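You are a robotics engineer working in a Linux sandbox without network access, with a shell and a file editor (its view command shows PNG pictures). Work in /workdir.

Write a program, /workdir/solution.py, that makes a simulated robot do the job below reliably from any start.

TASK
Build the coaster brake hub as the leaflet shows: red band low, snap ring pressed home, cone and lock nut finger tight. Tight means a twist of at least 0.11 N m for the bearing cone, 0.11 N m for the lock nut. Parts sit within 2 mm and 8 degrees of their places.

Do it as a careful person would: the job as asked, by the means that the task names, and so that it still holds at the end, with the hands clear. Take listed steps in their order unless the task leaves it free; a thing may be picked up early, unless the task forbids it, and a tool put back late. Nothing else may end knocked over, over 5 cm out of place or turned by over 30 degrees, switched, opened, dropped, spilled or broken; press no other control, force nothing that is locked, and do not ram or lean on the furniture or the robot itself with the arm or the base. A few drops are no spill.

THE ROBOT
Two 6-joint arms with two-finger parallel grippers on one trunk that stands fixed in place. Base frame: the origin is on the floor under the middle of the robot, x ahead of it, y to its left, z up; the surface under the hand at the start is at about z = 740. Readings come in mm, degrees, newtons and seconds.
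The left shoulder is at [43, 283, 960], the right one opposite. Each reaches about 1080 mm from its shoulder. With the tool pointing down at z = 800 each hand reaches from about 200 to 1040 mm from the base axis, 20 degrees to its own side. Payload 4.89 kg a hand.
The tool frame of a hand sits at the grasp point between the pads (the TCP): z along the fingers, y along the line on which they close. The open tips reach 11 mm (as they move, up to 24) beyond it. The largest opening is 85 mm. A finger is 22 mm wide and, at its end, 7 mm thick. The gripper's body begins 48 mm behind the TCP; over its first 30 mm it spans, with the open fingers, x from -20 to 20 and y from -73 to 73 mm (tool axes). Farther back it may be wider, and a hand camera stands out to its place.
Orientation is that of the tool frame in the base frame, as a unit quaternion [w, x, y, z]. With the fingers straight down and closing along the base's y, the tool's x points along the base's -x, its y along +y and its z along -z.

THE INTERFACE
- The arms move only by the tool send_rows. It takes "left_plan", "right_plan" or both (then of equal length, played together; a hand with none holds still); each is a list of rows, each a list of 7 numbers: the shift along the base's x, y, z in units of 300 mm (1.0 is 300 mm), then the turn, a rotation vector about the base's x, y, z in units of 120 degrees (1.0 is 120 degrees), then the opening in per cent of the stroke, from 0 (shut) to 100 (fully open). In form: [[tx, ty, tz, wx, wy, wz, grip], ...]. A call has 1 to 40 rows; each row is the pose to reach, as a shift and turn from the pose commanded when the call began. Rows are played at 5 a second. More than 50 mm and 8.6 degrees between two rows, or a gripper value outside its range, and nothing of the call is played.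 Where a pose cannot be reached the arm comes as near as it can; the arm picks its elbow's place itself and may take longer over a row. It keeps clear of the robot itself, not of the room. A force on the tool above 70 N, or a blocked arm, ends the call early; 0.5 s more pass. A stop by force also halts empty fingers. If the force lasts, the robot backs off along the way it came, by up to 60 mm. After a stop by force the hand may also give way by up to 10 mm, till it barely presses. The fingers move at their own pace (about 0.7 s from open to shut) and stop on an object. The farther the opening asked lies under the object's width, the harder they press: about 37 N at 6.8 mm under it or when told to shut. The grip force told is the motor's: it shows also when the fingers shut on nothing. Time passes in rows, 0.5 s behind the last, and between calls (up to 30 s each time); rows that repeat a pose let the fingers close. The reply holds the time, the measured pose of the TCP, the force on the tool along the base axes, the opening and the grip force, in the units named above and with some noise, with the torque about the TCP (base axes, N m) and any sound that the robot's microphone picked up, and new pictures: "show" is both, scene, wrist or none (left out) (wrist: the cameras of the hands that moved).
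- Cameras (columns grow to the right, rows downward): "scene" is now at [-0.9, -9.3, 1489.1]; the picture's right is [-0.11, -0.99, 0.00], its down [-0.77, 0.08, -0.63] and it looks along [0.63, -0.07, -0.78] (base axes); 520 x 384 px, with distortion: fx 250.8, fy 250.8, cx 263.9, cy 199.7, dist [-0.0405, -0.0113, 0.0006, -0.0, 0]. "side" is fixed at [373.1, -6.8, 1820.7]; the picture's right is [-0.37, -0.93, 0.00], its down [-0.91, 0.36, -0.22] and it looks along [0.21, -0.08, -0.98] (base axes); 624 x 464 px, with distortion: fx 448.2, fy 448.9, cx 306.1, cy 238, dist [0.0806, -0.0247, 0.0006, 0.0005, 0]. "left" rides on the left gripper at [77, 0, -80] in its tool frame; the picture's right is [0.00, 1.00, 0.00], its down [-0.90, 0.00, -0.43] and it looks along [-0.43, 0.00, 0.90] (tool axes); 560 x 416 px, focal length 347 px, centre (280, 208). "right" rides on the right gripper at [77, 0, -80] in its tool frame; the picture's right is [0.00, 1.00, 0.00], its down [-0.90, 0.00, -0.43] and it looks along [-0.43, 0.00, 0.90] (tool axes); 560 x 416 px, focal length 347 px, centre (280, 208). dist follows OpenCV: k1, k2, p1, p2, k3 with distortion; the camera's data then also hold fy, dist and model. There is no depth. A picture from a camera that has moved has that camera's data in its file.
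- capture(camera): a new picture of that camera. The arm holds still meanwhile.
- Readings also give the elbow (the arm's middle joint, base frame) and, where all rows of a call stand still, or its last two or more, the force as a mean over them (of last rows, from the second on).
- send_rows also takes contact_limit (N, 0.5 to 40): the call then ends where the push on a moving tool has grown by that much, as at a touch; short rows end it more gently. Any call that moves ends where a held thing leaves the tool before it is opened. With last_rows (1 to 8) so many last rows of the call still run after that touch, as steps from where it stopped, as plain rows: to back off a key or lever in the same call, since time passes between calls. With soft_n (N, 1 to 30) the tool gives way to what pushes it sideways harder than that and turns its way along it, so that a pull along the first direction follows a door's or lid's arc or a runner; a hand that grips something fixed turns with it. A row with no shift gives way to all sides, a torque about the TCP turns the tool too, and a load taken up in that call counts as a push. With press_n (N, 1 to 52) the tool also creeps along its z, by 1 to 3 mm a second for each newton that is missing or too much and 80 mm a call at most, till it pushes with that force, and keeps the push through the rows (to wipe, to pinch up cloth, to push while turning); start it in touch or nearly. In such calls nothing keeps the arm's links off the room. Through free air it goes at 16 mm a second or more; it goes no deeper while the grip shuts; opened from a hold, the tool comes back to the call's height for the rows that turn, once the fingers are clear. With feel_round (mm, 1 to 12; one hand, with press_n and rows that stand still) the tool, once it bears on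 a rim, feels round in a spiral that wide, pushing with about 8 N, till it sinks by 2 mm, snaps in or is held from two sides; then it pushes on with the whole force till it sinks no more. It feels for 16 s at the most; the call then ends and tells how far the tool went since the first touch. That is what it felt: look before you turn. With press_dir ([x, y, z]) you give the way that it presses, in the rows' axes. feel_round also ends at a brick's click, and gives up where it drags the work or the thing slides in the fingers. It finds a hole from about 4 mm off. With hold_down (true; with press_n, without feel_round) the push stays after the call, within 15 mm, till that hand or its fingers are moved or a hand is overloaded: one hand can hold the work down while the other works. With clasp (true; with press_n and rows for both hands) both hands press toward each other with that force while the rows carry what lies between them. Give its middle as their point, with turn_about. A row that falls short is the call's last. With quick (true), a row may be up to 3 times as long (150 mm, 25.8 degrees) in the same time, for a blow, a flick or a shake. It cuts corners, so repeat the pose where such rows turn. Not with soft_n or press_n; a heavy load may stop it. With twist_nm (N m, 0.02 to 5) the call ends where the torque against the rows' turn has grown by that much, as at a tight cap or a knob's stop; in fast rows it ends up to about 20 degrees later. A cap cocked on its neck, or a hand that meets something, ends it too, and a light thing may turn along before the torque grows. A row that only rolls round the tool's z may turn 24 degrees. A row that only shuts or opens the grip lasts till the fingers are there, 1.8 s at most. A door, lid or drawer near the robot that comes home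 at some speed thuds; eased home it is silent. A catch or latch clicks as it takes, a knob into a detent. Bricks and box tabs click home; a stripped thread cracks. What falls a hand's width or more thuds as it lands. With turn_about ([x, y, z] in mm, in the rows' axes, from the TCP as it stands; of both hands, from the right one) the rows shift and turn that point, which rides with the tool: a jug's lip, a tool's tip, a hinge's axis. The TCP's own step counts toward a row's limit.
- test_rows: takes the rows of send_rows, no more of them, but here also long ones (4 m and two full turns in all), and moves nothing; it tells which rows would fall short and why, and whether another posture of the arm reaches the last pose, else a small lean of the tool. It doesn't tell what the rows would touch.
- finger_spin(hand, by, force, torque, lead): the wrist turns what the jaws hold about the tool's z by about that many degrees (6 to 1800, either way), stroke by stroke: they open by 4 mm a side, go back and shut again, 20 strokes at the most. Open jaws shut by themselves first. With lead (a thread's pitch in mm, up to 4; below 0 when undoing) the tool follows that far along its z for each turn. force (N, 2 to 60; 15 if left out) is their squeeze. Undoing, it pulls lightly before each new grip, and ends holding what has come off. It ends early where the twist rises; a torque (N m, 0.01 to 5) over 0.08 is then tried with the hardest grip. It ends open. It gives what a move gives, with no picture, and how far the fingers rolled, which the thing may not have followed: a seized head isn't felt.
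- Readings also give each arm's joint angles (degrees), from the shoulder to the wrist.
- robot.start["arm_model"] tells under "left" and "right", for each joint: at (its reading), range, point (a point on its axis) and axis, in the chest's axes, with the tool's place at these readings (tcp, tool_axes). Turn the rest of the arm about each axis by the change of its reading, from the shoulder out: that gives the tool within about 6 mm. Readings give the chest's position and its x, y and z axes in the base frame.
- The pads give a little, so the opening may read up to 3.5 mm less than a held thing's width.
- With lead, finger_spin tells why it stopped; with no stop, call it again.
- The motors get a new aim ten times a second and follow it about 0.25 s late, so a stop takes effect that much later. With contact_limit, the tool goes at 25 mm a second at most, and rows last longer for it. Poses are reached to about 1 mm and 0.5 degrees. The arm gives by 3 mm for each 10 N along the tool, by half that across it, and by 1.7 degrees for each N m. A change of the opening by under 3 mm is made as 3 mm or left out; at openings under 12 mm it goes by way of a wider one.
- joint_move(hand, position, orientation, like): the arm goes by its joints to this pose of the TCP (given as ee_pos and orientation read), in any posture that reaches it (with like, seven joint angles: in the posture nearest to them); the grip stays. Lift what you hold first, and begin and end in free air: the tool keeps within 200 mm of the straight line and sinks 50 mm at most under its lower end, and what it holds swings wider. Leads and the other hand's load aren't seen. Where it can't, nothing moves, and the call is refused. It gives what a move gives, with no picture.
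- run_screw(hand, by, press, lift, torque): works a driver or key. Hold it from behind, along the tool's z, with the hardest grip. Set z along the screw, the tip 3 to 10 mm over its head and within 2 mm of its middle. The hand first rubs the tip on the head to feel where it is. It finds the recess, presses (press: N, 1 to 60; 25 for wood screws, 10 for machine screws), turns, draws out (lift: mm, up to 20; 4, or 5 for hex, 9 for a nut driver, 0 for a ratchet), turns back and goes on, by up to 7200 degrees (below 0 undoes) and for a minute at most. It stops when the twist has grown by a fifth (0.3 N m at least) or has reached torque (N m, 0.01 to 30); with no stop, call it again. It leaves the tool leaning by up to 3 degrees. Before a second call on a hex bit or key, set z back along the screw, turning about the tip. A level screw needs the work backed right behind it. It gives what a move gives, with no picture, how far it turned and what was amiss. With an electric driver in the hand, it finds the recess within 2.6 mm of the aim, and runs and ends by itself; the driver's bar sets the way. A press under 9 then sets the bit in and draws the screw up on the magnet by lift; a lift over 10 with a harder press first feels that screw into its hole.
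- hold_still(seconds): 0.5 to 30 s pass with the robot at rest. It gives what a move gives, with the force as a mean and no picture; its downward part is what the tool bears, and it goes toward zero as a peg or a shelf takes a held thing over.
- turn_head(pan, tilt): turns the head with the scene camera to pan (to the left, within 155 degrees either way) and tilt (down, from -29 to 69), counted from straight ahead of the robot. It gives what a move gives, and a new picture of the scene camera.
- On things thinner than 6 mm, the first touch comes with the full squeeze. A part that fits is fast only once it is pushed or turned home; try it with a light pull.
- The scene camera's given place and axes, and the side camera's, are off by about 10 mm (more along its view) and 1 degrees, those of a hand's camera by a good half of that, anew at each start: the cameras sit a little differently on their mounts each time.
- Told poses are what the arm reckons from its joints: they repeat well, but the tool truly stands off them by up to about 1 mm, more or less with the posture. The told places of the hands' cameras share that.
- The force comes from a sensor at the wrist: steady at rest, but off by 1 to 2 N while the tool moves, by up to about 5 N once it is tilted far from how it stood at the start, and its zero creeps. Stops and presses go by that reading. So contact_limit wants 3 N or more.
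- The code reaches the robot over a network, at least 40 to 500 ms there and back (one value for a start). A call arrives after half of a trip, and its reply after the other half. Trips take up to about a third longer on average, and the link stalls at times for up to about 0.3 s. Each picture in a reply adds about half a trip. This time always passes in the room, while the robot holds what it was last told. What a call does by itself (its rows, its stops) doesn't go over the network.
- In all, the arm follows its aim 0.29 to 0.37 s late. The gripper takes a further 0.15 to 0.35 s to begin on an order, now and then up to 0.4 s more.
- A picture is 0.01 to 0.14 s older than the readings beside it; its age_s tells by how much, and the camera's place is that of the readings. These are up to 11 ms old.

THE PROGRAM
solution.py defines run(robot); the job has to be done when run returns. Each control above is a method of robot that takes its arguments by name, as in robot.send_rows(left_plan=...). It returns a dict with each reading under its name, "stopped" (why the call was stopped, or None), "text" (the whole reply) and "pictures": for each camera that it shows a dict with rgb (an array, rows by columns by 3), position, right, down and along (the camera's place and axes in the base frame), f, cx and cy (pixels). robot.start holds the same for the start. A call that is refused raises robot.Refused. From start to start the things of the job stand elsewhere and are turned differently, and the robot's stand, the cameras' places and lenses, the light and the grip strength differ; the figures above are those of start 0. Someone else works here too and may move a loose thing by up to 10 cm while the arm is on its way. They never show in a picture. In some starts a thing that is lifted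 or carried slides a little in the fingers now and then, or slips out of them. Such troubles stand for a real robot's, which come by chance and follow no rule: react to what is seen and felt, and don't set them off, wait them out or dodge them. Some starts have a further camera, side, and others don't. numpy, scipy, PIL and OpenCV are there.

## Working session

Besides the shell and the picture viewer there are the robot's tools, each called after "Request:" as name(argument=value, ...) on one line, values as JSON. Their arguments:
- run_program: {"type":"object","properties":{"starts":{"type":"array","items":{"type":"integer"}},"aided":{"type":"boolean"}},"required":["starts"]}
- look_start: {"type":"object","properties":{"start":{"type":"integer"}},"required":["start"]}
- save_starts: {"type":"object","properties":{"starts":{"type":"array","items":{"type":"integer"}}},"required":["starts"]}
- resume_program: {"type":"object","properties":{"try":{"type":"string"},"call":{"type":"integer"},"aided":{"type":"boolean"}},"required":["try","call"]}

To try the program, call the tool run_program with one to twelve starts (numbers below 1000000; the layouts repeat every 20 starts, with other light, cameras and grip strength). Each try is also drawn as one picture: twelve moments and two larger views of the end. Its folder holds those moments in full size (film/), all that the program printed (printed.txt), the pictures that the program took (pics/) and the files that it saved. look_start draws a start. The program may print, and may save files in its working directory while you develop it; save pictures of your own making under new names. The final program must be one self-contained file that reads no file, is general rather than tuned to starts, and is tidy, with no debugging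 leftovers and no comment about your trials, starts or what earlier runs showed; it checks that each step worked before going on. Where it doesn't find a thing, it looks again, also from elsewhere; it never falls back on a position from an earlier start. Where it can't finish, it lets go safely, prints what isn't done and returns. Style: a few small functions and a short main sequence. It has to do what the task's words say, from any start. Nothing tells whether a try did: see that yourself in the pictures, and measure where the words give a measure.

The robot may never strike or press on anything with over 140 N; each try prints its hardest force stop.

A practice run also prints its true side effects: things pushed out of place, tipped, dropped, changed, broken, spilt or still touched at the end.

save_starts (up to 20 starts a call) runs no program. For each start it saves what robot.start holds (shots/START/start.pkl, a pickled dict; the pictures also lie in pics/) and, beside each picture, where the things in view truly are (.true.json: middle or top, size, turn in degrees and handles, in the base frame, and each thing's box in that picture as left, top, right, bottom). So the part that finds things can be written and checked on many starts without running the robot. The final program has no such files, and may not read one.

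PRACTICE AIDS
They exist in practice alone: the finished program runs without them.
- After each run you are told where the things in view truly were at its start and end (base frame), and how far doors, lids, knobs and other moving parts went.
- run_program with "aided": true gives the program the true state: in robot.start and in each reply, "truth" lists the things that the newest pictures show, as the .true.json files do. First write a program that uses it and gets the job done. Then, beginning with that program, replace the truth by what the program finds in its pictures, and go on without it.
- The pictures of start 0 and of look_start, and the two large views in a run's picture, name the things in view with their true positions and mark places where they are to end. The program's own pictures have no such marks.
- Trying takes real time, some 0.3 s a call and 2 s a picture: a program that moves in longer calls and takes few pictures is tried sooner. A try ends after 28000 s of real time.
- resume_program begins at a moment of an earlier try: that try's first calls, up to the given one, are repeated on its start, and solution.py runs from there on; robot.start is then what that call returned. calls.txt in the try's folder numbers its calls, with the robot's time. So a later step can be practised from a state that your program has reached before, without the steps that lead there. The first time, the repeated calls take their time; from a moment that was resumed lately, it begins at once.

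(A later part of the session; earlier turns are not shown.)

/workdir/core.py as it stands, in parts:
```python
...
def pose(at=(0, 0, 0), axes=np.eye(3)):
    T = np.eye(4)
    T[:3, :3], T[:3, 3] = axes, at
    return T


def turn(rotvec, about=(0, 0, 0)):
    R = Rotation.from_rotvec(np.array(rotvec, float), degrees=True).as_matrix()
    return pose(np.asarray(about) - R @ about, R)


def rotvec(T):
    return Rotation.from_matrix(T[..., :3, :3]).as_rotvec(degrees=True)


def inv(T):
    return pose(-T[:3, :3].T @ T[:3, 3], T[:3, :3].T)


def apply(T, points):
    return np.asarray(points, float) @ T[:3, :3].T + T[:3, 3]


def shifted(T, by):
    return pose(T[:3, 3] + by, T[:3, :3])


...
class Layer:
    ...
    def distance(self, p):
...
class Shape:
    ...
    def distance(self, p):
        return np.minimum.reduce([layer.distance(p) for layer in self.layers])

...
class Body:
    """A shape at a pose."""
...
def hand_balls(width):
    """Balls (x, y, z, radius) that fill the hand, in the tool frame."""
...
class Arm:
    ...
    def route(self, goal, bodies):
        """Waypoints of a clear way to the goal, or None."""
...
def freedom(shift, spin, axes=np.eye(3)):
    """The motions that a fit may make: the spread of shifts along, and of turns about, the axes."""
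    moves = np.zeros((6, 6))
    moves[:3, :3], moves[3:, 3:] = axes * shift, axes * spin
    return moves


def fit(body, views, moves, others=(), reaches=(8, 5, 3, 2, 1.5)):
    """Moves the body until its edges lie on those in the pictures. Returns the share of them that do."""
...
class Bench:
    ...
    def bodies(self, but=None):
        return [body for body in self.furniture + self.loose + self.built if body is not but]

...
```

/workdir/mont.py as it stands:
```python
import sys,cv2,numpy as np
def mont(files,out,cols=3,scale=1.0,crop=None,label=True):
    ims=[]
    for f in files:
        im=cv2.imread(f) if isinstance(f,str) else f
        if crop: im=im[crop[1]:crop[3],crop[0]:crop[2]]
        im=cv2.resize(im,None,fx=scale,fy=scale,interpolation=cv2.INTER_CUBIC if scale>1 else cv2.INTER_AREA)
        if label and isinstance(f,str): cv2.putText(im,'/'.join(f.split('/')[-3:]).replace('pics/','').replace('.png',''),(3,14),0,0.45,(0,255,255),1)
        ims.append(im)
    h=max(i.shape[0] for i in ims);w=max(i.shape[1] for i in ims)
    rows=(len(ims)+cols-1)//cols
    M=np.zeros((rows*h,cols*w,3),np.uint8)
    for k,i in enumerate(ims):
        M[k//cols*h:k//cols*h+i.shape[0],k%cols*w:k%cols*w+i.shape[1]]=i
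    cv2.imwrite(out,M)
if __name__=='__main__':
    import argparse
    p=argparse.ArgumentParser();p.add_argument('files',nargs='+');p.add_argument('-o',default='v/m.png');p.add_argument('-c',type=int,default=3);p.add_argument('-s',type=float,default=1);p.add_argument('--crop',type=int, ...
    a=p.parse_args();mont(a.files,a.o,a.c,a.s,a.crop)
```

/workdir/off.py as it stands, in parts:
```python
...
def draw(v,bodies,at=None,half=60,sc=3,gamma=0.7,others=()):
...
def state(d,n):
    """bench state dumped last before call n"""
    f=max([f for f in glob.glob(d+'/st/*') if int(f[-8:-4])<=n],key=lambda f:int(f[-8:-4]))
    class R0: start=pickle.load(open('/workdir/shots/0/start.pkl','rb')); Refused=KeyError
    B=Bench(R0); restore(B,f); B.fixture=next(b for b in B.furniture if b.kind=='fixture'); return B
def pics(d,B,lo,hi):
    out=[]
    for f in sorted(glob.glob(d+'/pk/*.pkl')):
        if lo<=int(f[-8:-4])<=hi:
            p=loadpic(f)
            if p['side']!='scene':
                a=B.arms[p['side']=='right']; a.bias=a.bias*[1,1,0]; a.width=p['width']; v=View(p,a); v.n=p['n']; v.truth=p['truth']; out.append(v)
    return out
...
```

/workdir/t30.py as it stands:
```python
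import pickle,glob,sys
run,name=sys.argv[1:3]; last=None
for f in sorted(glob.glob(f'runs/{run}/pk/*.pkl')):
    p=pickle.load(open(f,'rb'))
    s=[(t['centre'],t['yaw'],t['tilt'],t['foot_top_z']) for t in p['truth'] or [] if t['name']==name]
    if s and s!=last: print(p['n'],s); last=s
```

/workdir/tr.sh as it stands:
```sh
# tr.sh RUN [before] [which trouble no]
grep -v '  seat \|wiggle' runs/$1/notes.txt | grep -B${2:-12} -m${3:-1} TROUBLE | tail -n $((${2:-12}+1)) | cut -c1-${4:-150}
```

```bash
cd /workdir; grep -E '^(25[2-9]|26[0-4]) ' runs/043_start16/log.txt | cut -c1-260; cat show.py; python3 show.py 043_start16 252 256 263 285
```

```text
252 490 None capture {'camera': 'right'} None None None None taken
253 499 619.8 send_rows {'right_plan': 17} [380.6, -558.9, 1099.8] 40.1 [0.0, 0.4, -0.4] [-0.06, 0.02, 0.0] 
254 500 621.5 send_rows {'left_plan': 3} [379.7, 560.3, 1099.7] 40.1 [0.5, -0.3, -0.2] [0.04, 0.06, -0.01] 
255 502 627.0 send_rows {'left_plan': 21} [617.3, -13.2, 817.7] 40.1 [1.2, -0.6, 0.8] [0.01, 0.11, 0.03] 
256 503 None capture {'camera': 'left'} None None None None taken
257 504 629.3 send_rows {'left_plan': 3} [617.6, -13.4, 802.6] 40.1 [0.9, -0.5, 1.0] [-0.02, 0.09, 0.01] 
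258 505 631.7 send_rows {'left_plan': 7, 'contact_limit': 8} [617.7, -13.3, 781.1] 40.1 [1.0, -0.2, 1.5] [-0.08, 0.08, 0.04] 
259 506 633.8 send_rows {'left_plan': 5, 'contact_limit': 5} [617.5, -13.4, 778.1] 40.1 [1.3, -0.2, 1.7] [-0.1, 0.1, 0.05] 
260 507 636.5 send_rows {'left_plan': 3} [617.5, -13.4, 778.1] 30.7 [1.3, -0.4, 1.5] [-0.05, 0.11, 0.03] 
261 511 639.5 send_rows {'left_plan': 10, 'contact_limit': 25} [617.7, -13.2, 818.5] 30.7 [1.3, -0.1, 0.1] [-0.07, 0.13, 0.04] 
262 514 643.1 send_rows {'left_plan': 13} [612.5, 32.6, 939.2] 30.7 [0.2, 0.0, 0.6] [-0.05, -0.05, 0.0] 
263 515 None capture {'camera': 'left'} None None None None taken
264 517 645.6 send_rows {'left_plan': 3} [612.6, 32.3, 931.0] 30.7 [0.4, 0.3, 0.4] [-0.09, -0.03, 0.01] 
from off import *
import sys
V=[v for v in views(sys.argv[1]) if str(v.n) in sys.argv[2:] or len(sys.argv)==2]
print([v.n for v in V])
ims=[bgr(v,0.7) for v in V]
for v,im in zip(V,ims): cv2.putText(im,str(v.n),(3,14),0,0.5,(0,255,255),1)
mont(ims,'v/m.png',3,1.0)Traceback (most recent call last):
  File "/workdir/show.py", line 3, in <module>
    V=[v for v in views(sys.argv[1]) if str(v.n) in sys.argv[2:] or len(sys.argv)==2]
                  ~~~~~^^^^^^^^^^^^^
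  File "/workdir/off.py", line 17, in views
    for s,m in (mount or mounts(d)).items(): arms[s].mount=m
                         ~~~~~~^^^
  File "/workdir/off.py", line 11, in mounts
    for l in open(d+('/notes.txt' if os.path.exists(d+'/notes.txt') else '/printed.txt')):
             ~~~~^^^^^^^^^^^^^^^^^^^^^^^^^^^^^^^^^^^^^^^^^^^^^^^^^^^^^^^^^^^^^^^^^^^^^^^^
FileNotFoundError: [Errno 2] No such file or directory: '043_start16/printed.txt'
```

```bash
cd /workdir; python3 show.py runs/043_start16 250 252 256 263 285 287; cat > t31.py <<'E'
from off import *
d='runs/043_start16'; B=state(d,252); arm=B.arms[0]
V=pics(d,B,256,263); v0,v1=V[0],V[-1]
part=[p for p in B.loose if p.kind=='clutch cone'][0]
shoes=[b for b in B.built if b.kind=='brake shoe']; print([s.middle for s in shoes], part.middle)
def gap(T,w,held=None):
    h=hand_balls(w); P=apply(T,h[:,:3]); g=[s.distance(P)-h[:,3] for s in shoes]; k=np.argmin(np.min(g,0)); return np.min(g,1).round(1),h[k].round(1)
for dz in range(0,-41,-5):
    for w in (40,31,23): print(dz,w,*gap(shifted(v0.tool,dz*Z),w),end=' | ')
    print()
arm.aim=v0.tool; arm.opening=23; arm.held=Body('clutch cone',inv(shifted(v0.tool,-40*Z))@part.T); B.loose.remove(part)
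print([T[:3,3] for T in arm.route(v1.tool,B.bodies())])
E
python3 t31.py
```

```text
[250, 252, 256, 263, 285, 287]
[array([610.28,  38.63, 798.  ]), array([590.7 ,  38.86, 798.  ])] [610.28  -1.59 758.  ]
0 40 [13.8 28.7] [10.  20.5 22.   0.5] | 0 31 [13.4 25.6] [10.  20.  23.1  0.5] | 0 23 [13.2 23.4] [10.  18.  23.7  0.5] | 
-5 40 [13.8 28.7] [10.  20.5 22.   0.5] | -5 31 [13.4 25.6] [10.  20.  23.1  0.5] | -5 23 [13.2 23.4] [10.  18.  23.7  0.5] | 
-10 40 [13.8 28.7] [10.  20.5 22.   0.5] | -10 31 [13.4 25.6] [10.  20.  23.1  0.5] | -10 23 [13.2 23.4] [10.  18.  23.7  0.5] | 
-15 40 [13.8 28.7] [10.  20.5 22.   0.5] | -15 31 [13.4 25.6] [10.  20.  23.1  0.5] | -15 23 [13.2 23.4] [10.  18.  23.7  0.5] | 
-20 40 [13.9 28.8] [10.  20.5 22.   0.5] | -20 31 [13.5 25.7] [ 7.5 19.  20.1  3.5] | -20 23 [13.5 23.5] [10.  18.  23.7  0.5] | 
-25 40 [15.3 29.4] [ 7.5 23.5 19.   3.5] | -25 31 [14.6 26.6] [ 7.5 19.  20.1  3.5] | -25 23 [15.1 24.7] [ 7.5 15.  20.7  3.5] | 
-30 40 [17.2 30.9] [ 7.5 23.5 19.   3.5] | -30 31 [16.6 28.4] [ 7.5 19.  16.7  3.5] | -30 23 [17.1 26.7] [ 7.5 15.  17.3  3.5] | 
-35 40 [19.3 33.1] [ 7.5 23.5 12.3  3.5] | -35 31 [18.8 30.9] [ 7.5 19.  13.3  3.5] | -35 23 [19.3 29.3] [ 7.5 15.  13.9  3.5] | 
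-40 40 [21.5 35.6] [ 7.5 23.5  8.9  3.5] | -40 31 [21.1 33.2] [ 7.5 19.   9.9  3.5] | -40 23 [21.5 31.5] [ 7.5 15.   7.1  3.5] | 
[array([631.09, -34.06, 862.39]), array([634.07,  20.05, 983.61]), array([613.31,  31.44, 939.58])]
```

View /workdir/v/m.png

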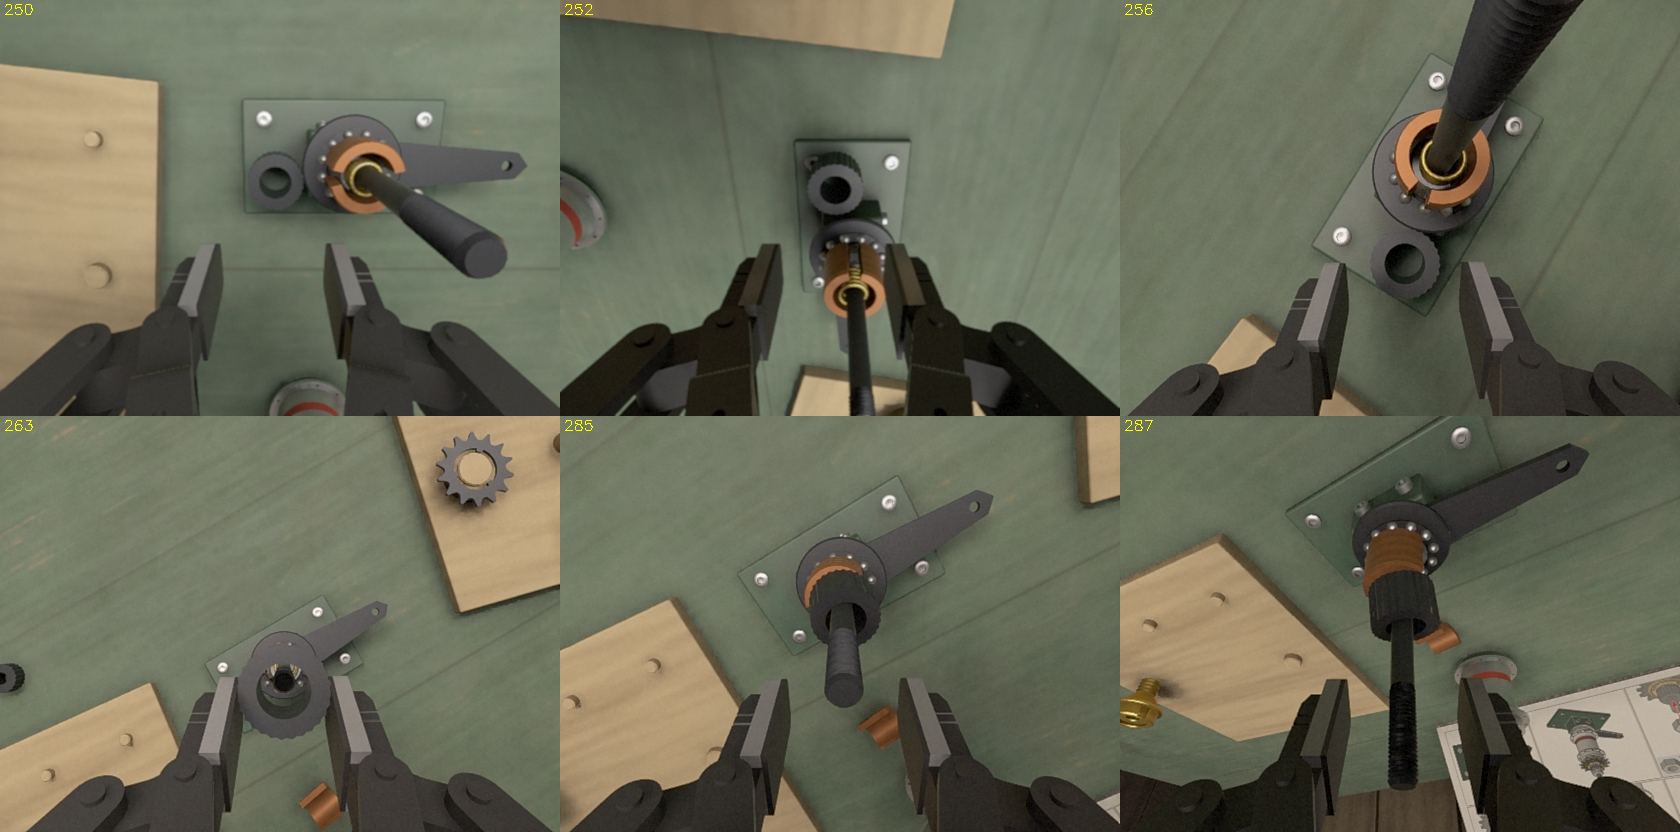

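```bash
cd /workdir; grep -v '  seat ' runs/043_start15/notes.txt | sed -n '/STEP 7/,$p' | cut -c1-200 | awk '!/wiggle/ || n++<14'; python3 t30.py 043_start15 'driver' | cut -c1-200;  python3 t30.py 043_start15 'large ball ring' | cut -c1-200
```

```text
[310] STEP 7 large ball ring t=622
[315]   inspect 1.48 [737.89 234.06 765.  ] [-0.36  0.14  0.  ] tilt 0.0 yaw -81 ['1.27/0', '1.05/1', '0.88/14', '0.86/18']
[315]   plan left pitch 0 width 40 held [ 0.    0.   24.95] yaws -6 -30 tilts 0 0 [700.61 -10.66 846.5 ]
[318]   hover [1.   0.79] [ 0.93 -0.72  0.  ]
[320]    sink  0.3 [-0.2  0.2  0.3]
[321]    sink  -0.3 [-0.6 -0.3 -0.2]
[322]   grip 40.0 [ 0.47  0.23 -0.55] [-0.3  -0.2  -0.05]
[326]   in hand 0.57 (slid 0.64) [ 0.45 -0.01 -0.01] [ 0.03 -0.11 -0.  ] width 40.0  [(array([-0.5 ,  1.4 , -0.61]), 0)]
[328]    sink  -0.5 [0.3 0.2 0. ]
[328]    settle 0.35 [-0.13  0.19  4.51]
[329]    sink  1.6 [-0.1 -0.3  3.2]
[330]      wiggle 0.9 0.0 [ 0.87 -0.31] -0.3 [-0.62 -0.51  3.79]
[331]      wiggle 0.9 60.0 [0.47 0.09] -0.1 [ 0.5  -1.6   4.35]
[332]      wiggle 0.9 120.0 [0.47 0.09] -0.1 [ 0.73 -1.39  4.21]
[333]      wiggle 0.9 180.0 [0.07 0.09] -0.1 [ 1.28 -0.07  4.28]
[334]      wiggle 0.9 240.0 [ 0.17 -0.51] -0.2 [-0.11  0.97  4.51]
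[335]      wiggle 0.9 300.0 [ 0.27 -0.51] -0.2 [-0.67  0.55  4.51]
[336]      wiggle 1.8 0.0 [ 1.67 -0.41] 0.0 [-1.45 -0.8   4.46]
[337]      wiggle 1.8 36.0 [1.57 0.69] -0.1 [-0.29 -2.06  4.37]
[338] TROUBLE the left arm was stopped: stopped in row 3 (left hand): the force on the tool passed its limit at 70 N (the readings are from after the stop); the commanded pose is now the measured one
[343]   in hand 0.61 (slid 0.64) [ 0.35 -0.01 -0.  ] [-0.01  0.01  0.01] width 40.0  [(array([-0.91,  0.23, -0.12]), 3)]
[345]    sink the force on the tool changed  2.7 [0.1 0.2 0.1]
[396] STEP 7 large ball ring t=780
[401]   inspect 1.52 [570.42 207.95 765.03] [ 0.28 -0.31  0.  ] tilt 0.0 yaw -78 ['1.30/0', '1.15/0', '0.92/26', '0.81/37']
[401]   plan left pitch 0 width 40 held [ 7.5   0.   24.95] yaws 12 0 tilts 0 0 [700.61 -10.66 846.5 ]
[404]   hover [1.  0.8] [ 0.21 -0.31  0.  ]
[406]    sink  -0.1 [ 0.2 -0.4  0.3]
[407]    sink  -0.1 [ 0.2 -0.1  0.3]
[408]   grip 40.0 [ 0.33  0.26 -0.28] [ 0.25 -0.08  0.23]
[411]   in hand 0.58 (slid 0.62) [ 0.01 -0.06 -0.02] [-0.02 -0.17  0.  ] width 40.0  [(array([-1.34,  1.07, -1.44]), 0)]
[413]    sink  0.1 [0.2 0.1 0.2]
[417]    settle 0.6 [-0.38 -0.18  4.78]
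[418]    sink the force on the tool changed  2.5 [0.3 0.6 0.5]
[419]      wiggle 0.9 0.0 [ 0.72 -0.48] 0.0 [-1.87  0.45  3.57]
[420]      wiggle 0.9 60.0 [0.72 0.52] -0.2 [-0.44 -1.25  3.59]
[421]      wiggle 0.9 120.0 [0.32 0.42] -0.2 [ 1.14 -0.76  3.96]
[422]      wiggle 0.9 180.0 [0.32 0.52] -0.2 [ 1.15 -0.48  3.98]
[423]      wiggle 0.9 240.0 [-0.28 -0.38] -0.4 [0.92 0.23 3.7 ]
[424]      wiggle 0.9 300.0 [ 0.82 -0.18] -0.4 [-0.64  0.77  3.74]
[431]    sink  0.3 [ 0.3 -0.2  0.1]
[433]    settle 0.45 [-0.42 -0.08 10.16]
[434]    sink  the force on the tool changed 7.6 [ 0.2 -0.1  0.7]
[434]    top 5.1
[438]    sink  the force on the tool changed 3.5 [ 0.3 -0.2  1. ]
[441] STEP 8 driver t=870
[449]   inspect 1.63 [906.23 -88.79 760.  ] [-0.44 -0.01  0.  ] tilt 0.0 yaw -15 ['1.49/0', '1.15/1', '1.09/1', '1.08/14']
[449]   plan right pitch -14 width 34 held [-15.85  -0.    53.25] yaws -120 15 tilts 14 14 [700.61 -10.66 823.5 ]
[452]   hover [1.  0.8] [ 0.53 -0.25  0.  ]
[454]    sink  -0.3 [0.6 0.3 0.7]
[455]    sink  -0.2 [0.  0.4 0.5]
[456]   grip 34.4 [ 0.38  0.39 -0.4 ] [-0.17  0.62  0.86]
[458] TROUBLE the right arm was stopped: stopped in row 10 (right hand): the held thing left the tool; the commanded pose is now the measured one
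[507]   found driver 1.14 [966.73  19.07 755.82] tilt 65
[507] STEP 8 driver t=997
[511]   inspect 0.87 [968.95  23.62 755.82] [2.22 4.55 0.  ] tilt 65.0 yaw 164 ['0.86/65', '0.85/65', '0.83/0', '0.81/179']
[511]   plan left pitch -14 width 34 held [-15.85   0.    53.25] yaws -16 30 tilts 51 14 [708. 471. 740.]
[515]   hover [0.16 0.1 ] [-0.06  0.22  0.  ]
[517]    sink  1.2 [-2.6 -1.1  2.1]
[518]    sink  -0.8 [-1.6 -1.6 -0.9]
[519]   grip 42.3 [-0.   -0.31 -0.96] [-2.04 -1.61 -0.42]
[519] TROUBLE the driver is not between the fingers
[567] STEP 8 driver t=1109
[571]   inspect 0.98 [968.51  33.97 760.  ] [-0.4  10.08  4.18] tilt 0.0 yaw 6 ['0.94/65', '0.90/12', '0.87/12', '0.86/179']
[571]   plan left pitch 28 width 34 held [23.7   0.   50.24] yaws -24 -30 tilts 28 28 [700.61 -10.66 823.5 ]
[575]   hover [0.25 0.11] [0.09 0.29 0.  ]
[577]    sink  0.2 [-1.3 -0.9  0. ]
[578]    sink  0.5 [-0.9 -0.5  0.2]
[579]   grip 26.3 [-0.17  0.13  0.32] [-1.17 -0.52  0.11]
[579] TROUBLE the driver is not between the fingers
[626] STEP 8 driver t=1219
[631]   inspect 1.49 [965.21  37.52 755.82] [-3.38  3.26 -4.18] tilt 65.0 yaw -88 ['1.49/65', '0.94/65', '0.89/0', '0.88/15']
[631]   drag right [958.06  24.46 804.91] tilt 28 yaw 30 [-49.79 -41.78   0.  ]
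[635]    sink  -0.0 [0.3 1.  1.3]
[636]    sink : the force on the tool change 3.5 [0.2 0.8 2.4]
[637]   dragged [-49.3 -41.1 -19.5] None
[644]   inspect 0.04 [925.91  -7.58 760.  ] [10.   -4.    4.18] tilt 0.0 yaw 0 ['0.04/65', '0.00/65', '0.00/65', '0.00/65']
[644] TROUBLE the driver is no longer where it was
[693]   found driver 1.41 [966.04  37.54 755.82] tilt 65
[693] STEP 8 driver t=1358
[698]   inspect 1.52 [965.35  37.65 755.82] [-0.69  0.11  0.  ] tilt 65.0 yaw -88 ['1.48/65', '1.48/65', '1.47/66', '0.86/14']
[698]   drag left [957.69  26.35 804.91] tilt 28 yaw -0 [-49.79 -41.78   0.  ]
[701]    sink  -0.0 [-0.6 -0.8 -0.6]
[702]    sink  the force on the tool changed 5.6 [-0.5 -0.7  0.3]
[703]   dragged [-50.  -41.4 -38. ] None
[711]   inspect 0.04 [925.35 -12.75 760.  ] [10.   -9.    4.18] tilt 0.0 yaw 0 ['0.04/65', '0.00/65', '0.00/65', '0.00/65']
[711] TROUBLE the driver is no longer where it was
[762]   found driver 1.37 [965.61  37.93 755.82] tilt 65
[762] STEP 8 driver t=1498
[767]   inspect 1.53 [965.24  37.93 755.82] [-0.37 -0.01  0.  ] tilt 65.0 yaw -88 ['1.49/65', '1.48/65', '1.44/66', '0.88/13']
[767]   drag left [959.35  29.62 804.91] tilt 28 yaw -60 [-49.79 -41.78   0.  ]
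[770]    sink  0.7 [-2.1 -0.4  0.3]
[771]    sink  the force on the tool changed 5.6 [-2.2 -0.5  0.6]
[772]   dragged [-49.8 -43.1 -27.4] None
[780]   inspect 0.04 [925.44 -11.17 760.  ] [10.   -6.    4.18] tilt 0.0 yaw 0 ['0.04/65', '0.00/65', '0.00/65', '0.00/65']
[780] TROUBLE the driver is no longer where it was
[830]   found driver 1.38 [959.56  41.09 755.82] tilt 65
[830] STEP 8 driver t=1639
[835]   inspect 1.49 [958.78  41.21 755.82] [-0.78  0.12  0.  ] tilt 65.0 yaw -92 ['1.45/65', '1.45/65', '1.39/65', '0.87/65']
[835]   drag right [952.08  27.21 804.91] tilt 28 yaw 60 [-25.   0.   0.]
[839]    sink  -0.3 [0.5 0.9 0.8]
[840]    sink : the force on the tool change 3.1 [0.4 0.9 1.1]
[841]   dragged [-24.4  -0.2 -10.1] None
[849]   inspect 0.62 [945.14  41.41 755.82] [10.76  0.4   0.  ] tilt 65.0 yaw -19 ['0.59/0', '0.55/65', '0.53/65', '0.42/12']
[849] TROUBLE the driver is no longer where it was
3 [([906.0, -88.0, 760.0], -15.0, 0, [740.0, 780.0])]
466 [([960.0, 35.0, 763.0], 127.0, 109, [733.0, 792.0])]
527 [([965.0, 39.0, 756.0], -113.0, 65, [725.0, 786.0])]
587 [([965.0, 39.0, 756.0], -114.0, 66, [725.0, 786.0])]
777 [([958.0, 42.0, 756.0], -67.0, 65, [725.0, 786.0])]
847 [([958.0, 42.0, 756.0], -67.0, 66, [725.0, 786.0])]
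3 [([569.0, 208.0, 765.0], -80.0, 0, [762.0, 768.0]), ([738.0, 234.0, 765.0], -80.0, 0, [762.0, 768.0])]
123 [([701.0, -11.0, 910.0], -55.0, 0, [907.0, 913.0]), ([738.0, 234.0, 765.0], -80.0, 0, [762.0, 768.0])]
132 [([701.0, -11.0, 781.0], -55.0, 0, [778.0, 784.0]), ([738.0, 234.0, 765.0], -80.0, 0, [762.0, 768.0])]
270 [([701.0, -10.0, 781.0], -55.0, 0, [778.0, 784.0]), ([738.0, 234.0, 765.0], -80.0, 0, [762.0, 768.0])]
326 [([701.0, -10.0, 781.0], -55.0, 0, [778.0, 784.0]), ([700.0, -10.0, 910.0], -104.0, 0, [906.0, 913.0])]
343 [([701.0, -10.0, 781.0], -55.0, 0, [778.0, 784.0]), ([570.0, 208.0, 791.0], -74.0, 3, [786.0, 796.0])]
355 [([701.0, -10.0, 781.0], -55.0, 0, [778.0, 784.0]), ([570.0, 208.0, 765.0], -74.0, 0, [762.0, 768.0])]
411 [([701.0, -10.0, 781.0], -55.0, 0, [778.0, 784.0]), ([700.0, -10.0, 909.0], -86.0, 0, [906.0, 913.0])]
447 [([701.0, -10.0, 781.0], -55.0, 0, [778.0, 784.0]), ([702.0, -10.0, 847.0], -85.0, 0, [844.0, 850.0])]
```

```bash
cd /workdir; grep -E '^(33[6-9]|45[6-9]) ' runs/043_start15/log.txt | cut -c1-330; python3 show.py runs/043_start15 509 511 515 629 631 642
```

```text
336 609 679.7 send_rows {'left_plan': 3} [703.4, -11.4, 871.8] 40.0 [-1.5, -0.5, 4.4] [-0.04, 0.08, -0.02] 
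337 612 681.0 send_rows {'left_plan': 3} [703.3, -10.3, 871.7] 40.0 [-0.2, -2.2, 3.9] [-0.06, 0.08, 0.01] 
338 615 682.3 send_rows {'left_plan': 3} [702.6, -9.3, 871.9] 40.0 [0.6, 0.0, 2.1] [0.03, -0.02, -0.03] stops so far: 1, the hardest at 70 N | stopped in row 3 (left hand): the force on the tool passed its limit at 70 N (the readings are from after the stop); the commanded pose is now the measured one
339 618 683.6 send_rows {'left_plan': 3} [702.6, -9.3, 871.9] 40.0 [0.8, -0.1, 1.8] [0.06, 0.04, -0.04] stops so far: 1, the hardest at 70 N
456 786 908.6 send_rows {'right_plan': 3} [907.9, -86.5, 795.2] 34.4 [0.1, 0.5, 0.8] [-0.06, 0.05, 0.03] stops so far: 1, the hardest at 70 N
457 789 911.3 send_rows {'right_plan': 10, 'contact_limit': 25} [907.7, -86.8, 835.6] 34.4 [-0.1, 1.0, -1.6] [-0.11, -0.05, -0.04] stops so far: 1, the hardest at 70 N
458 791 913.7 send_rows {'right_plan': 27} [837.5, -59.4, 906.9] 24.4 [0.2, 0.5, 0.2] [-0.05, 0.03, 0.01] heard: thud | stops so far: 1, the hardest at 70 N | stopped in row 10 (right hand): the held thing left the tool; the commanded pose is now the measured one
459 792 915.1 send_rows {'left_plan': 3} [379.9, 559.4, 1101.0] 33.6 [0.4, 0.0, 0.0] [-0.02, 0.09, -0.01] stops so far: 1, the hardest at 70 N
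[509, 511, 515, 629, 631]
```

View /workdir/v/m.png

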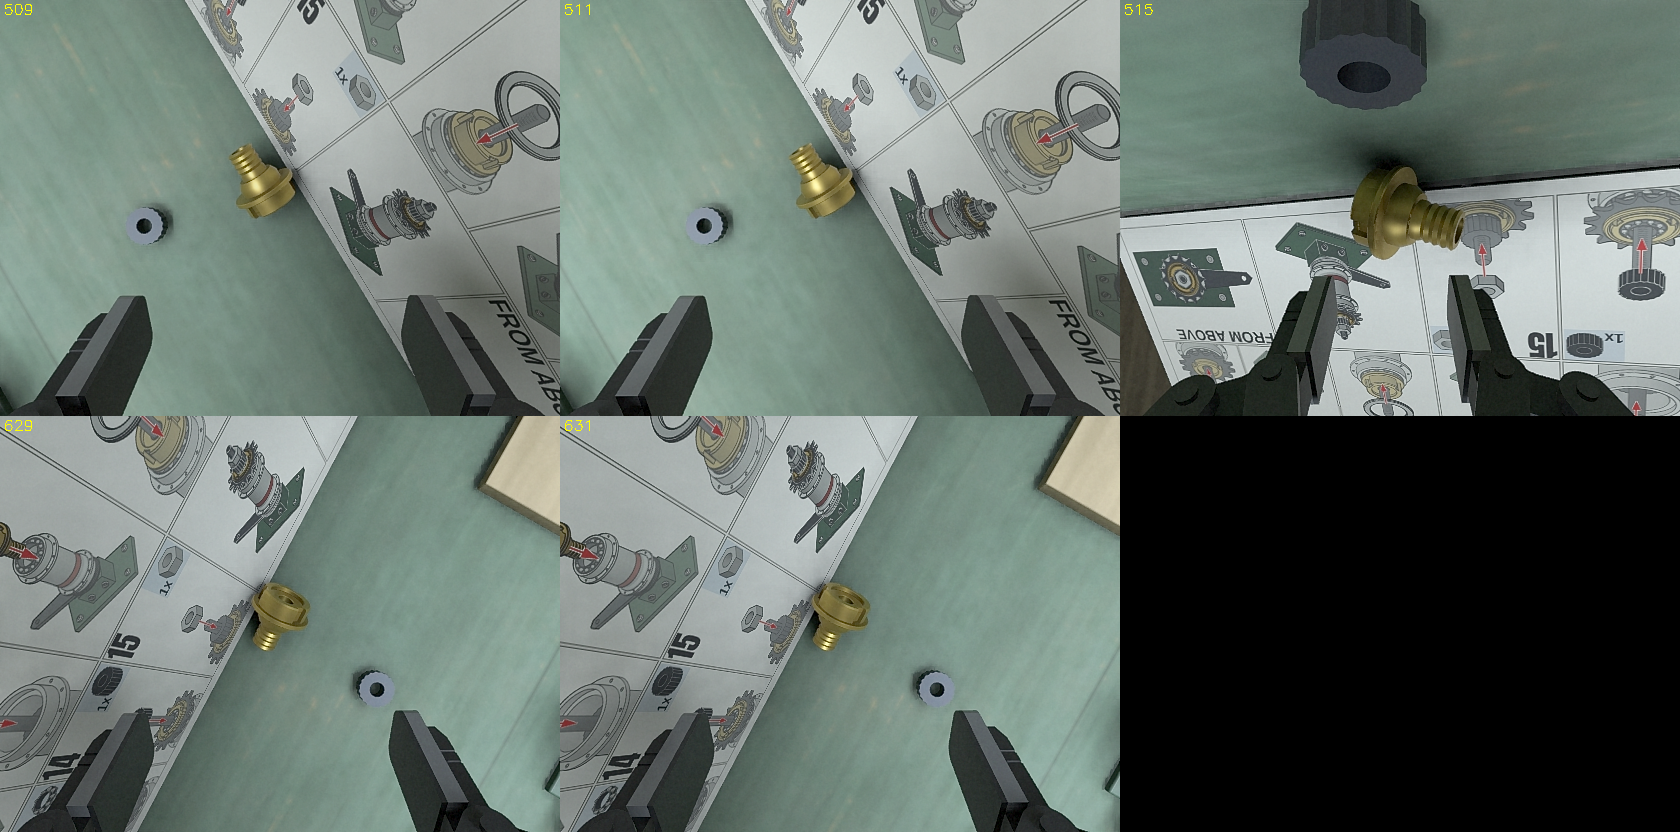

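```bash
cd /workdir; bash tr.sh 043_start7 4 1; echo; bash tr.sh 043_start7 9 2 220; echo; bash tr.sh 043_start7 9 3 220; echo; bash tr.sh 043_start8 9 1 200; grep -A12 TROUBLE runs/043_start8/notes.txt | grep -v ' seat ' | cut -c1-200; echo; python3 t30.py 043_start8 'bearing cone'; echo; bash tr.sh 043_start11 18 1 200; grep -A30 TROUBLE runs/043_start11/notes.txt | grep -v ' seat ' | cut -c1-200;  python3 t30.py 043_start11 'hub sprocket';  python3 t30.py 043_start11 'driver'
```

```text
[178]     through 0.18 [2.   0.37]
[178] STEP 4 brake shoe t=408
[182]   inspect 1.44 [ 594.97 -438.44  765.  ] [ 0.39 -0.07  0.  ] tilt 0.0 yaw 17 ['1.41/0', '1.40/0', '1.03/0', '1.01/0']
[182]   plan right pitch 14 width 32 held [-5.03  0.   35.64] yaws -163 0 tilts 14 14 [ 550.58 -159.89  785.  ]
[185] TROUBLE the brake shoe is no longer where it was

[232]   found brake shoe 1.56 [ 645.73 -407.13  765.  ] tilt 0
[232] STEP 4 brake shoe t=514
[236]   inspect 1.55 [ 645.82 -407.07  765.  ] [0.09 0.06 0.  ] tilt 0.0 yaw 22 ['1.51/0', '1.51/0', '1.11/0', '0.94/0']
[236]   plan right pitch -28 width 32 held [-19.3    0.    33.09] yaws -158 0 tilts 28 28 [ 550.58 -159.89  785.  ]
[239]   hover [1.   0.78] [ 0.01 -0.06  0.  ]
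[241]    sink  -0.1 [-0.6 -0.7  1.5]
[242]    sink  0.2 [-0.1 -0.8  1.7]
[243]   grip 31.6 [ 0.75 -0.57  0.02] [-0.35 -0.86  1.61]
[246]   in hand 0.50 (slid 0.57) [-0.6   0.43 -0.29] [-0.1   0.18 -0.08] width 31.2  [(array([-0.54, -1.52,  0.2 ]), 1)]
[246] TROUBLE the brake shoe has slid too far in the fingers

[232] STEP 4 brake shoe t=514
[236]   inspect 1.55 [ 645.82 -407.07  765.  ] [0.09 0.06 0.  ] tilt 0.0 yaw 22 ['1.51/0', '1.51/0', '1.11/0', '0.94/0']
[236]   plan right pitch -28 width 32 held [-19.3    0.    33.09] yaws -158 0 tilts 28 28 [ 550.58 -159.89  785.  ]
[239]   hover [1.   0.78] [ 0.01 -0.06  0.  ]
[241]    sink  -0.1 [-0.6 -0.7  1.5]
[242]    sink  0.2 [-0.1 -0.8  1.7]
[243]   grip 31.6 [ 0.75 -0.57  0.02] [-0.35 -0.86  1.61]
[246]   in hand 0.50 (slid 0.57) [-0.6   0.43 -0.29] [-0.1   0.18 -0.08] width 31.2  [(array([-0.54, -1.52,  0.2 ]), 1)]
[246] TROUBLE the brake shoe has slid too far in the fingers
[250] TROUBLE the right arm was stopped: stopped in row 5 (right hand): the held thing left the tool; the commanded pose is now the measured one

[504]    sink  1.4 [-0.9  0.4  3.8]
[504]    top -1.1
[507] STEP 13 bearing cone t=1160
[512]   inspect 1.68 [ 809.81 -116.69  745.5 ] [0.03 0.15 0.  ] tilt 0.0 yaw 1 ['1.64/0', '1.23/0', '1.22/13', '1.21/0']
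[512]   plan right pitch 0 width 24 held [ 0.    0.   28.12] yaws 16 15 tilts 0 0 [ 599.7  -109.58  872.  ]
[515]   hover [1.   0.84] [-0.29  0.13  0.  ]
[517]    sink  0.2 [0.4 0.7 0.1]
[518]    sink  0.2 [0.5 1.  0.2]
[519]   grip 16.0 [-0.82  0.27 -0.02] [0.16 0.75 0.27]
[519] TROUBLE the bearing cone is not between the fingers
[519] TROUBLE the bearing cone is not between the fingers
[568]   found bearing cone 1.67 [ 791.83 -179.6   745.5 ] tilt 0
[568] STEP 13 bearing cone t=1284
[574]   inspect 1.51 [ 792.69 -179.48  745.5 ] [0.86 0.12 0.  ] tilt 0.0 yaw -1 ['1.46/0', '1.21/8', '1.20/4', '1.18/8']
[574]   plan right pitch 0 width 24 held [ 0.    0.   28.12] yaws 14 -15 tilts 0 0 [ 599.7  -109.58  872.  ]

3 [([810.0, -117.0, 745.0], 96.0, 0, [740.0, 751.0])]
527 [([793.0, -180.0, 745.0], 98.0, 0, [740.0, 751.0])]
584 [([601.0, -109.0, 913.0], 69.0, 0, [907.0, 919.0])]
619 [([600.0, -110.0, 872.0], 71.0, 0, [866.0, 877.0])]

[382] STEP 10 hub sprocket t=878
[389]    spins [0.64 0.63 0.61 0.58] 0.4843518256691994 83.62752309893116
[394]   inspect 1.69 [635.    54.33 765.5 ] [0.28 0.46 0.  ] tilt 0.0 yaw -63 ['1.69/0', '1.39/0', '1.39/0', '1.18/0']
[394]    spins [0.77 0.64 0.64 0.63] 0.58391700267492 -62.55680921941286
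[394]   plan right pitch 0 width 61 held [-4.   -0.   16.55] yaws 15 41 tilts 0 0 [ 599.72 -158.87  856.3 ]
[398]   hover [1.   0.75] [-0.5  -0.01  0.  ]
[400]    sink  -0.1 [-0.4  0.   0.3]
[401]    sink  0.1 [-0.6  0.1  0.9]
[402]   grip 61.2 [-0.35  0.61 -0.15] [-0.33  0.02  1.09]
[405]   in hand 0.22 (slid 0.38) [0.07 0.07 0.  ] [ 0.06  0.01 -0.04] width 61.2  [(array([ 2.17,  0.58, -0.11]), 0)]
[408]    settle 0.5 [ 0.28  0.08 42.6 ]
[409]    sink  0.1 [-0.4  0.5  0.4]
[413]    settle 0.6 [ 0.28 -0.52  9.9 ]
[414]    sink  the force on the tool changed 8.7 [-0.7  0.2  1.1]
[443]    sink  the force on the tool changed 8.7 [-0.7 -0.4  1.3]
[472]    sink  the force on the tool changed 8.2 [-0.4  0.   1.5]
[501]    sink  the force on the tool changed 7.6 [-0.1  0.1  0.4]
[530]    sink  the force on the tool changed 7.5 [0.  0.4 1.9]
[530] TROUBLE the hub sprocket does not go down
[530] TROUBLE the hub sprocket does not go down
[535]   in hand 0.23 (slid 0.31) [ 0.11 -1.02 -0.  ] [-0.07  0.01  0.23] width 61.2  [(array([1.78, 0.62, 1.26]), 5)]
[537]    sink  the force on the tool changed 3.0 [0.4 0.1 1.4]
[588] STEP 10 hub sprocket t=1247
[594]    spins [0.63 0.62 0.59 0.59] 0.44498804166998407 86.8276247647421
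[599]   inspect 1.59 [636.06  57.03 765.55] [1.37 3.18 0.  ] tilt 0.0 yaw -40 ['1.49/0', '1.43/3', '1.32/4', '1.32/4']
[599]    spins [0.68 0.59 0.57 0.57] 0.5492005641352432 -39.93855940685825
[599]   plan right pitch 0 width 61 held [ 4.   -0.   16.55] yaws -14 -7 tilts 0 0 [ 599.72 -158.87  856.3 ]
[603]   hover [1.   0.75] [-0.31  0.4   0.  ]
[605]    sink  -0.6 [-0.4  0.1  1.1]
[606]    sink  0.1 [-0.4  0.   0.8]
[607]   grip 61.6 [ 0.03 -0.79 -0.1 ] [-0.4   0.12  0.97]
[610]   in hand 0.37 (slid 0.38) [-0.46  0.05 -0.01] [ 0.1   0.06 -0.26] width 61.6  [(array([ 0.81, -1.74,  1.52]), 4)]
[616]    settle 0.7 [-0.58 -0.13 43.26]
[617]    sink  0.1 [-0.4  0.4  0.5]
[621]    settle 0.6 [-0.28 -0.03  9.66]
[622]    sink  the force on the tool changed 7.2 [-0.2  0.   1.8]
[623]      wiggle 0.9 0.0 [1.42 0.17] -0.2 [-1.74  0.43  5.24]
[624]      wiggle 0.9 60.0 [1.42 0.17] -0.2 [-0.92  0.    5.45]
[625]      wiggle 0.9 120.0 [1.22 0.27] -0.2 [ 1.16 -0.37  5.1 ]
[626]      wiggle 0.9 180.0 [ 0.22 -0.13] 0.1 [1.14 1.06 4.9 ]
[627]      wiggle 0.9 240.0 [ 0.32 -0.33] 0.1 [-0.02  1.89  4.99]
[628]      wiggle 0.9 300.0 [ 0.32 -0.43] 0.0 [-0.16  1.81  5.03]
3 [([635.0, 53.0, 765.0], -63.0, 0, [764.0, 767.0])]
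405 [([601.0, -157.0, 908.0], -40.0, 0, [907.0, 910.0])]
535 [([636.0, 55.0, 791.0], -40.0, 5, [786.0, 795.0])]
547 [([636.0, 56.0, 767.0], -40.0, 5, [762.0, 771.0])]
610 [([601.0, -160.0, 910.0], -33.0, 4, [906.0, 915.0])]
643 [([600.0, -161.0, 858.0], -32.0, 0, [856.0, 859.0])]
690 [([601.0, -160.0, 858.0], -32.0, 0, [856.0, 859.0])]
3 [([752.0, -219.0, 760.0], -171.0, 0, [740.0, 780.0])]
323 [([600.0, -159.0, 928.0], -157.0, 2, [907.0, 949.0])]
347 [([599.0, -160.0, 844.0], -157.0, 0, [823.0, 864.0])]
535 [([601.0, -161.0, 844.0], -153.0, 0, [823.0, 864.0])]
643 [([600.0, -161.0, 844.0], -153.0, 0, [823.0, 864.0])]
690 [([601.0, -160.0, 844.0], -152.0, 0, [823.0, 864.0])]
```

```bash
cd /workdir; cat > t32.py <<'E'
from off import *
d='runs/043_start11'; B=state(d,400); arm=B.arms[1]
ims=[]
for n,held,yaw in ((405,(-4,0,16.55),-37),(535,(-4,0,16.55),-37),(610,(4,0,16.55),-33)):
    v=pics(d,B,n,n)[0]
    t=[t for t in v.truth if t['name']=='hub sprocket'][0]; print(t)
    start=pose(apply(v.tool,held))@turn(yaw*Z); b=Body('hub sprocket',start)
    s=fit(b,[v],freedom([1, 1, 0.15], [0.5, 0.5, 0.5]), (), (5, 3, 2, 1.5)); print(n,s,(b.T-start)[:3,3],rotvec(b.T@inv(start)))
    ims.append(draw(v,[b],half=130,sc=2.2))
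    res=[]
    axes=v.tool[:3,:3]
    for x,z,spin in itertools.product((0,-2,2),(0,2,-2),(0,-4,4,-8,8)):
        p=Body('hub sprocket',pose(axes@[x,0,z])@start@turn(spin*Z)); res.append((fit(p,[v],freedom([1,0.5,1],[0.3,2,2],axes)),p))
    res.sort(key=lambda r:-r[0])
    for s,p in res[:3]: print('   %.2f'%s,(p.T-start)[:3,3],rotvec(p.T@inv(start)))
    ims.append(draw(v,[res[0][1]],half=130,sc=2.2))
mont(ims[::2]+ims[1::2],'v/m.png',3,1.0)
E
python3 t32.py
```

```text
{'name': 'hub sprocket', 'centre': [601.0, -157.0, 908.0], 'size': [62.0, 61.0, 3.0], 'yaw': -40.0, 'tilt': 0, 'foot_top_z': [907.0, 910.0]}
405 0.22293953087264118 [0.04 0.48 0.01] [-0.04  0.   -0.06]
   0.66 [1.43 1.24 0.68] [ 0.14  0.08 -3.36]
   0.66 [1.13 1.   1.12] [-0.01  0.22 -3.42]
   0.66 [1.14 1.02 1.1 ] [-0.03  0.19 -3.49]
{'name': 'hub sprocket', 'centre': [636.0, 55.0, 791.0], 'size': [62.0, 61.0, 3.0], 'yaw': -40.0, 'tilt': 5, 'foot_top_z': [786.0, 795.0]}
535 0.24206320488850094 [ 0.5  -0.67  0.01] [ 0.1   0.01 -0.18]
   0.64 [1.15 1.03 1.47] [-2.84  3.86 -3.06]
   0.64 [1.16 1.04 1.46] [-2.95  3.76 -3.17]
   0.62 [0.86 0.78 1.9 ] [-3.07  3.87 -3.15]
{'name': 'hub sprocket', 'centre': [601.0, -160.0, 910.0], 'size': [62.0, 61.0, 3.0], 'yaw': -33.0, 'tilt': 4, 'foot_top_z': [906.0, 915.0]}
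610 0.3826703506918337 [0.34 0.   0.01] [-0.06  0.03  0.09]
   0.39 [ 1.52 -0.34 -0.61] [0.25 1.71 2.09]
   0.39 [-0.06  0.09  1.62] [0.34 2.19 2.29]
   0.39 [ 1.2  -0.26 -0.28] [0.07 0.99 1.53]
```

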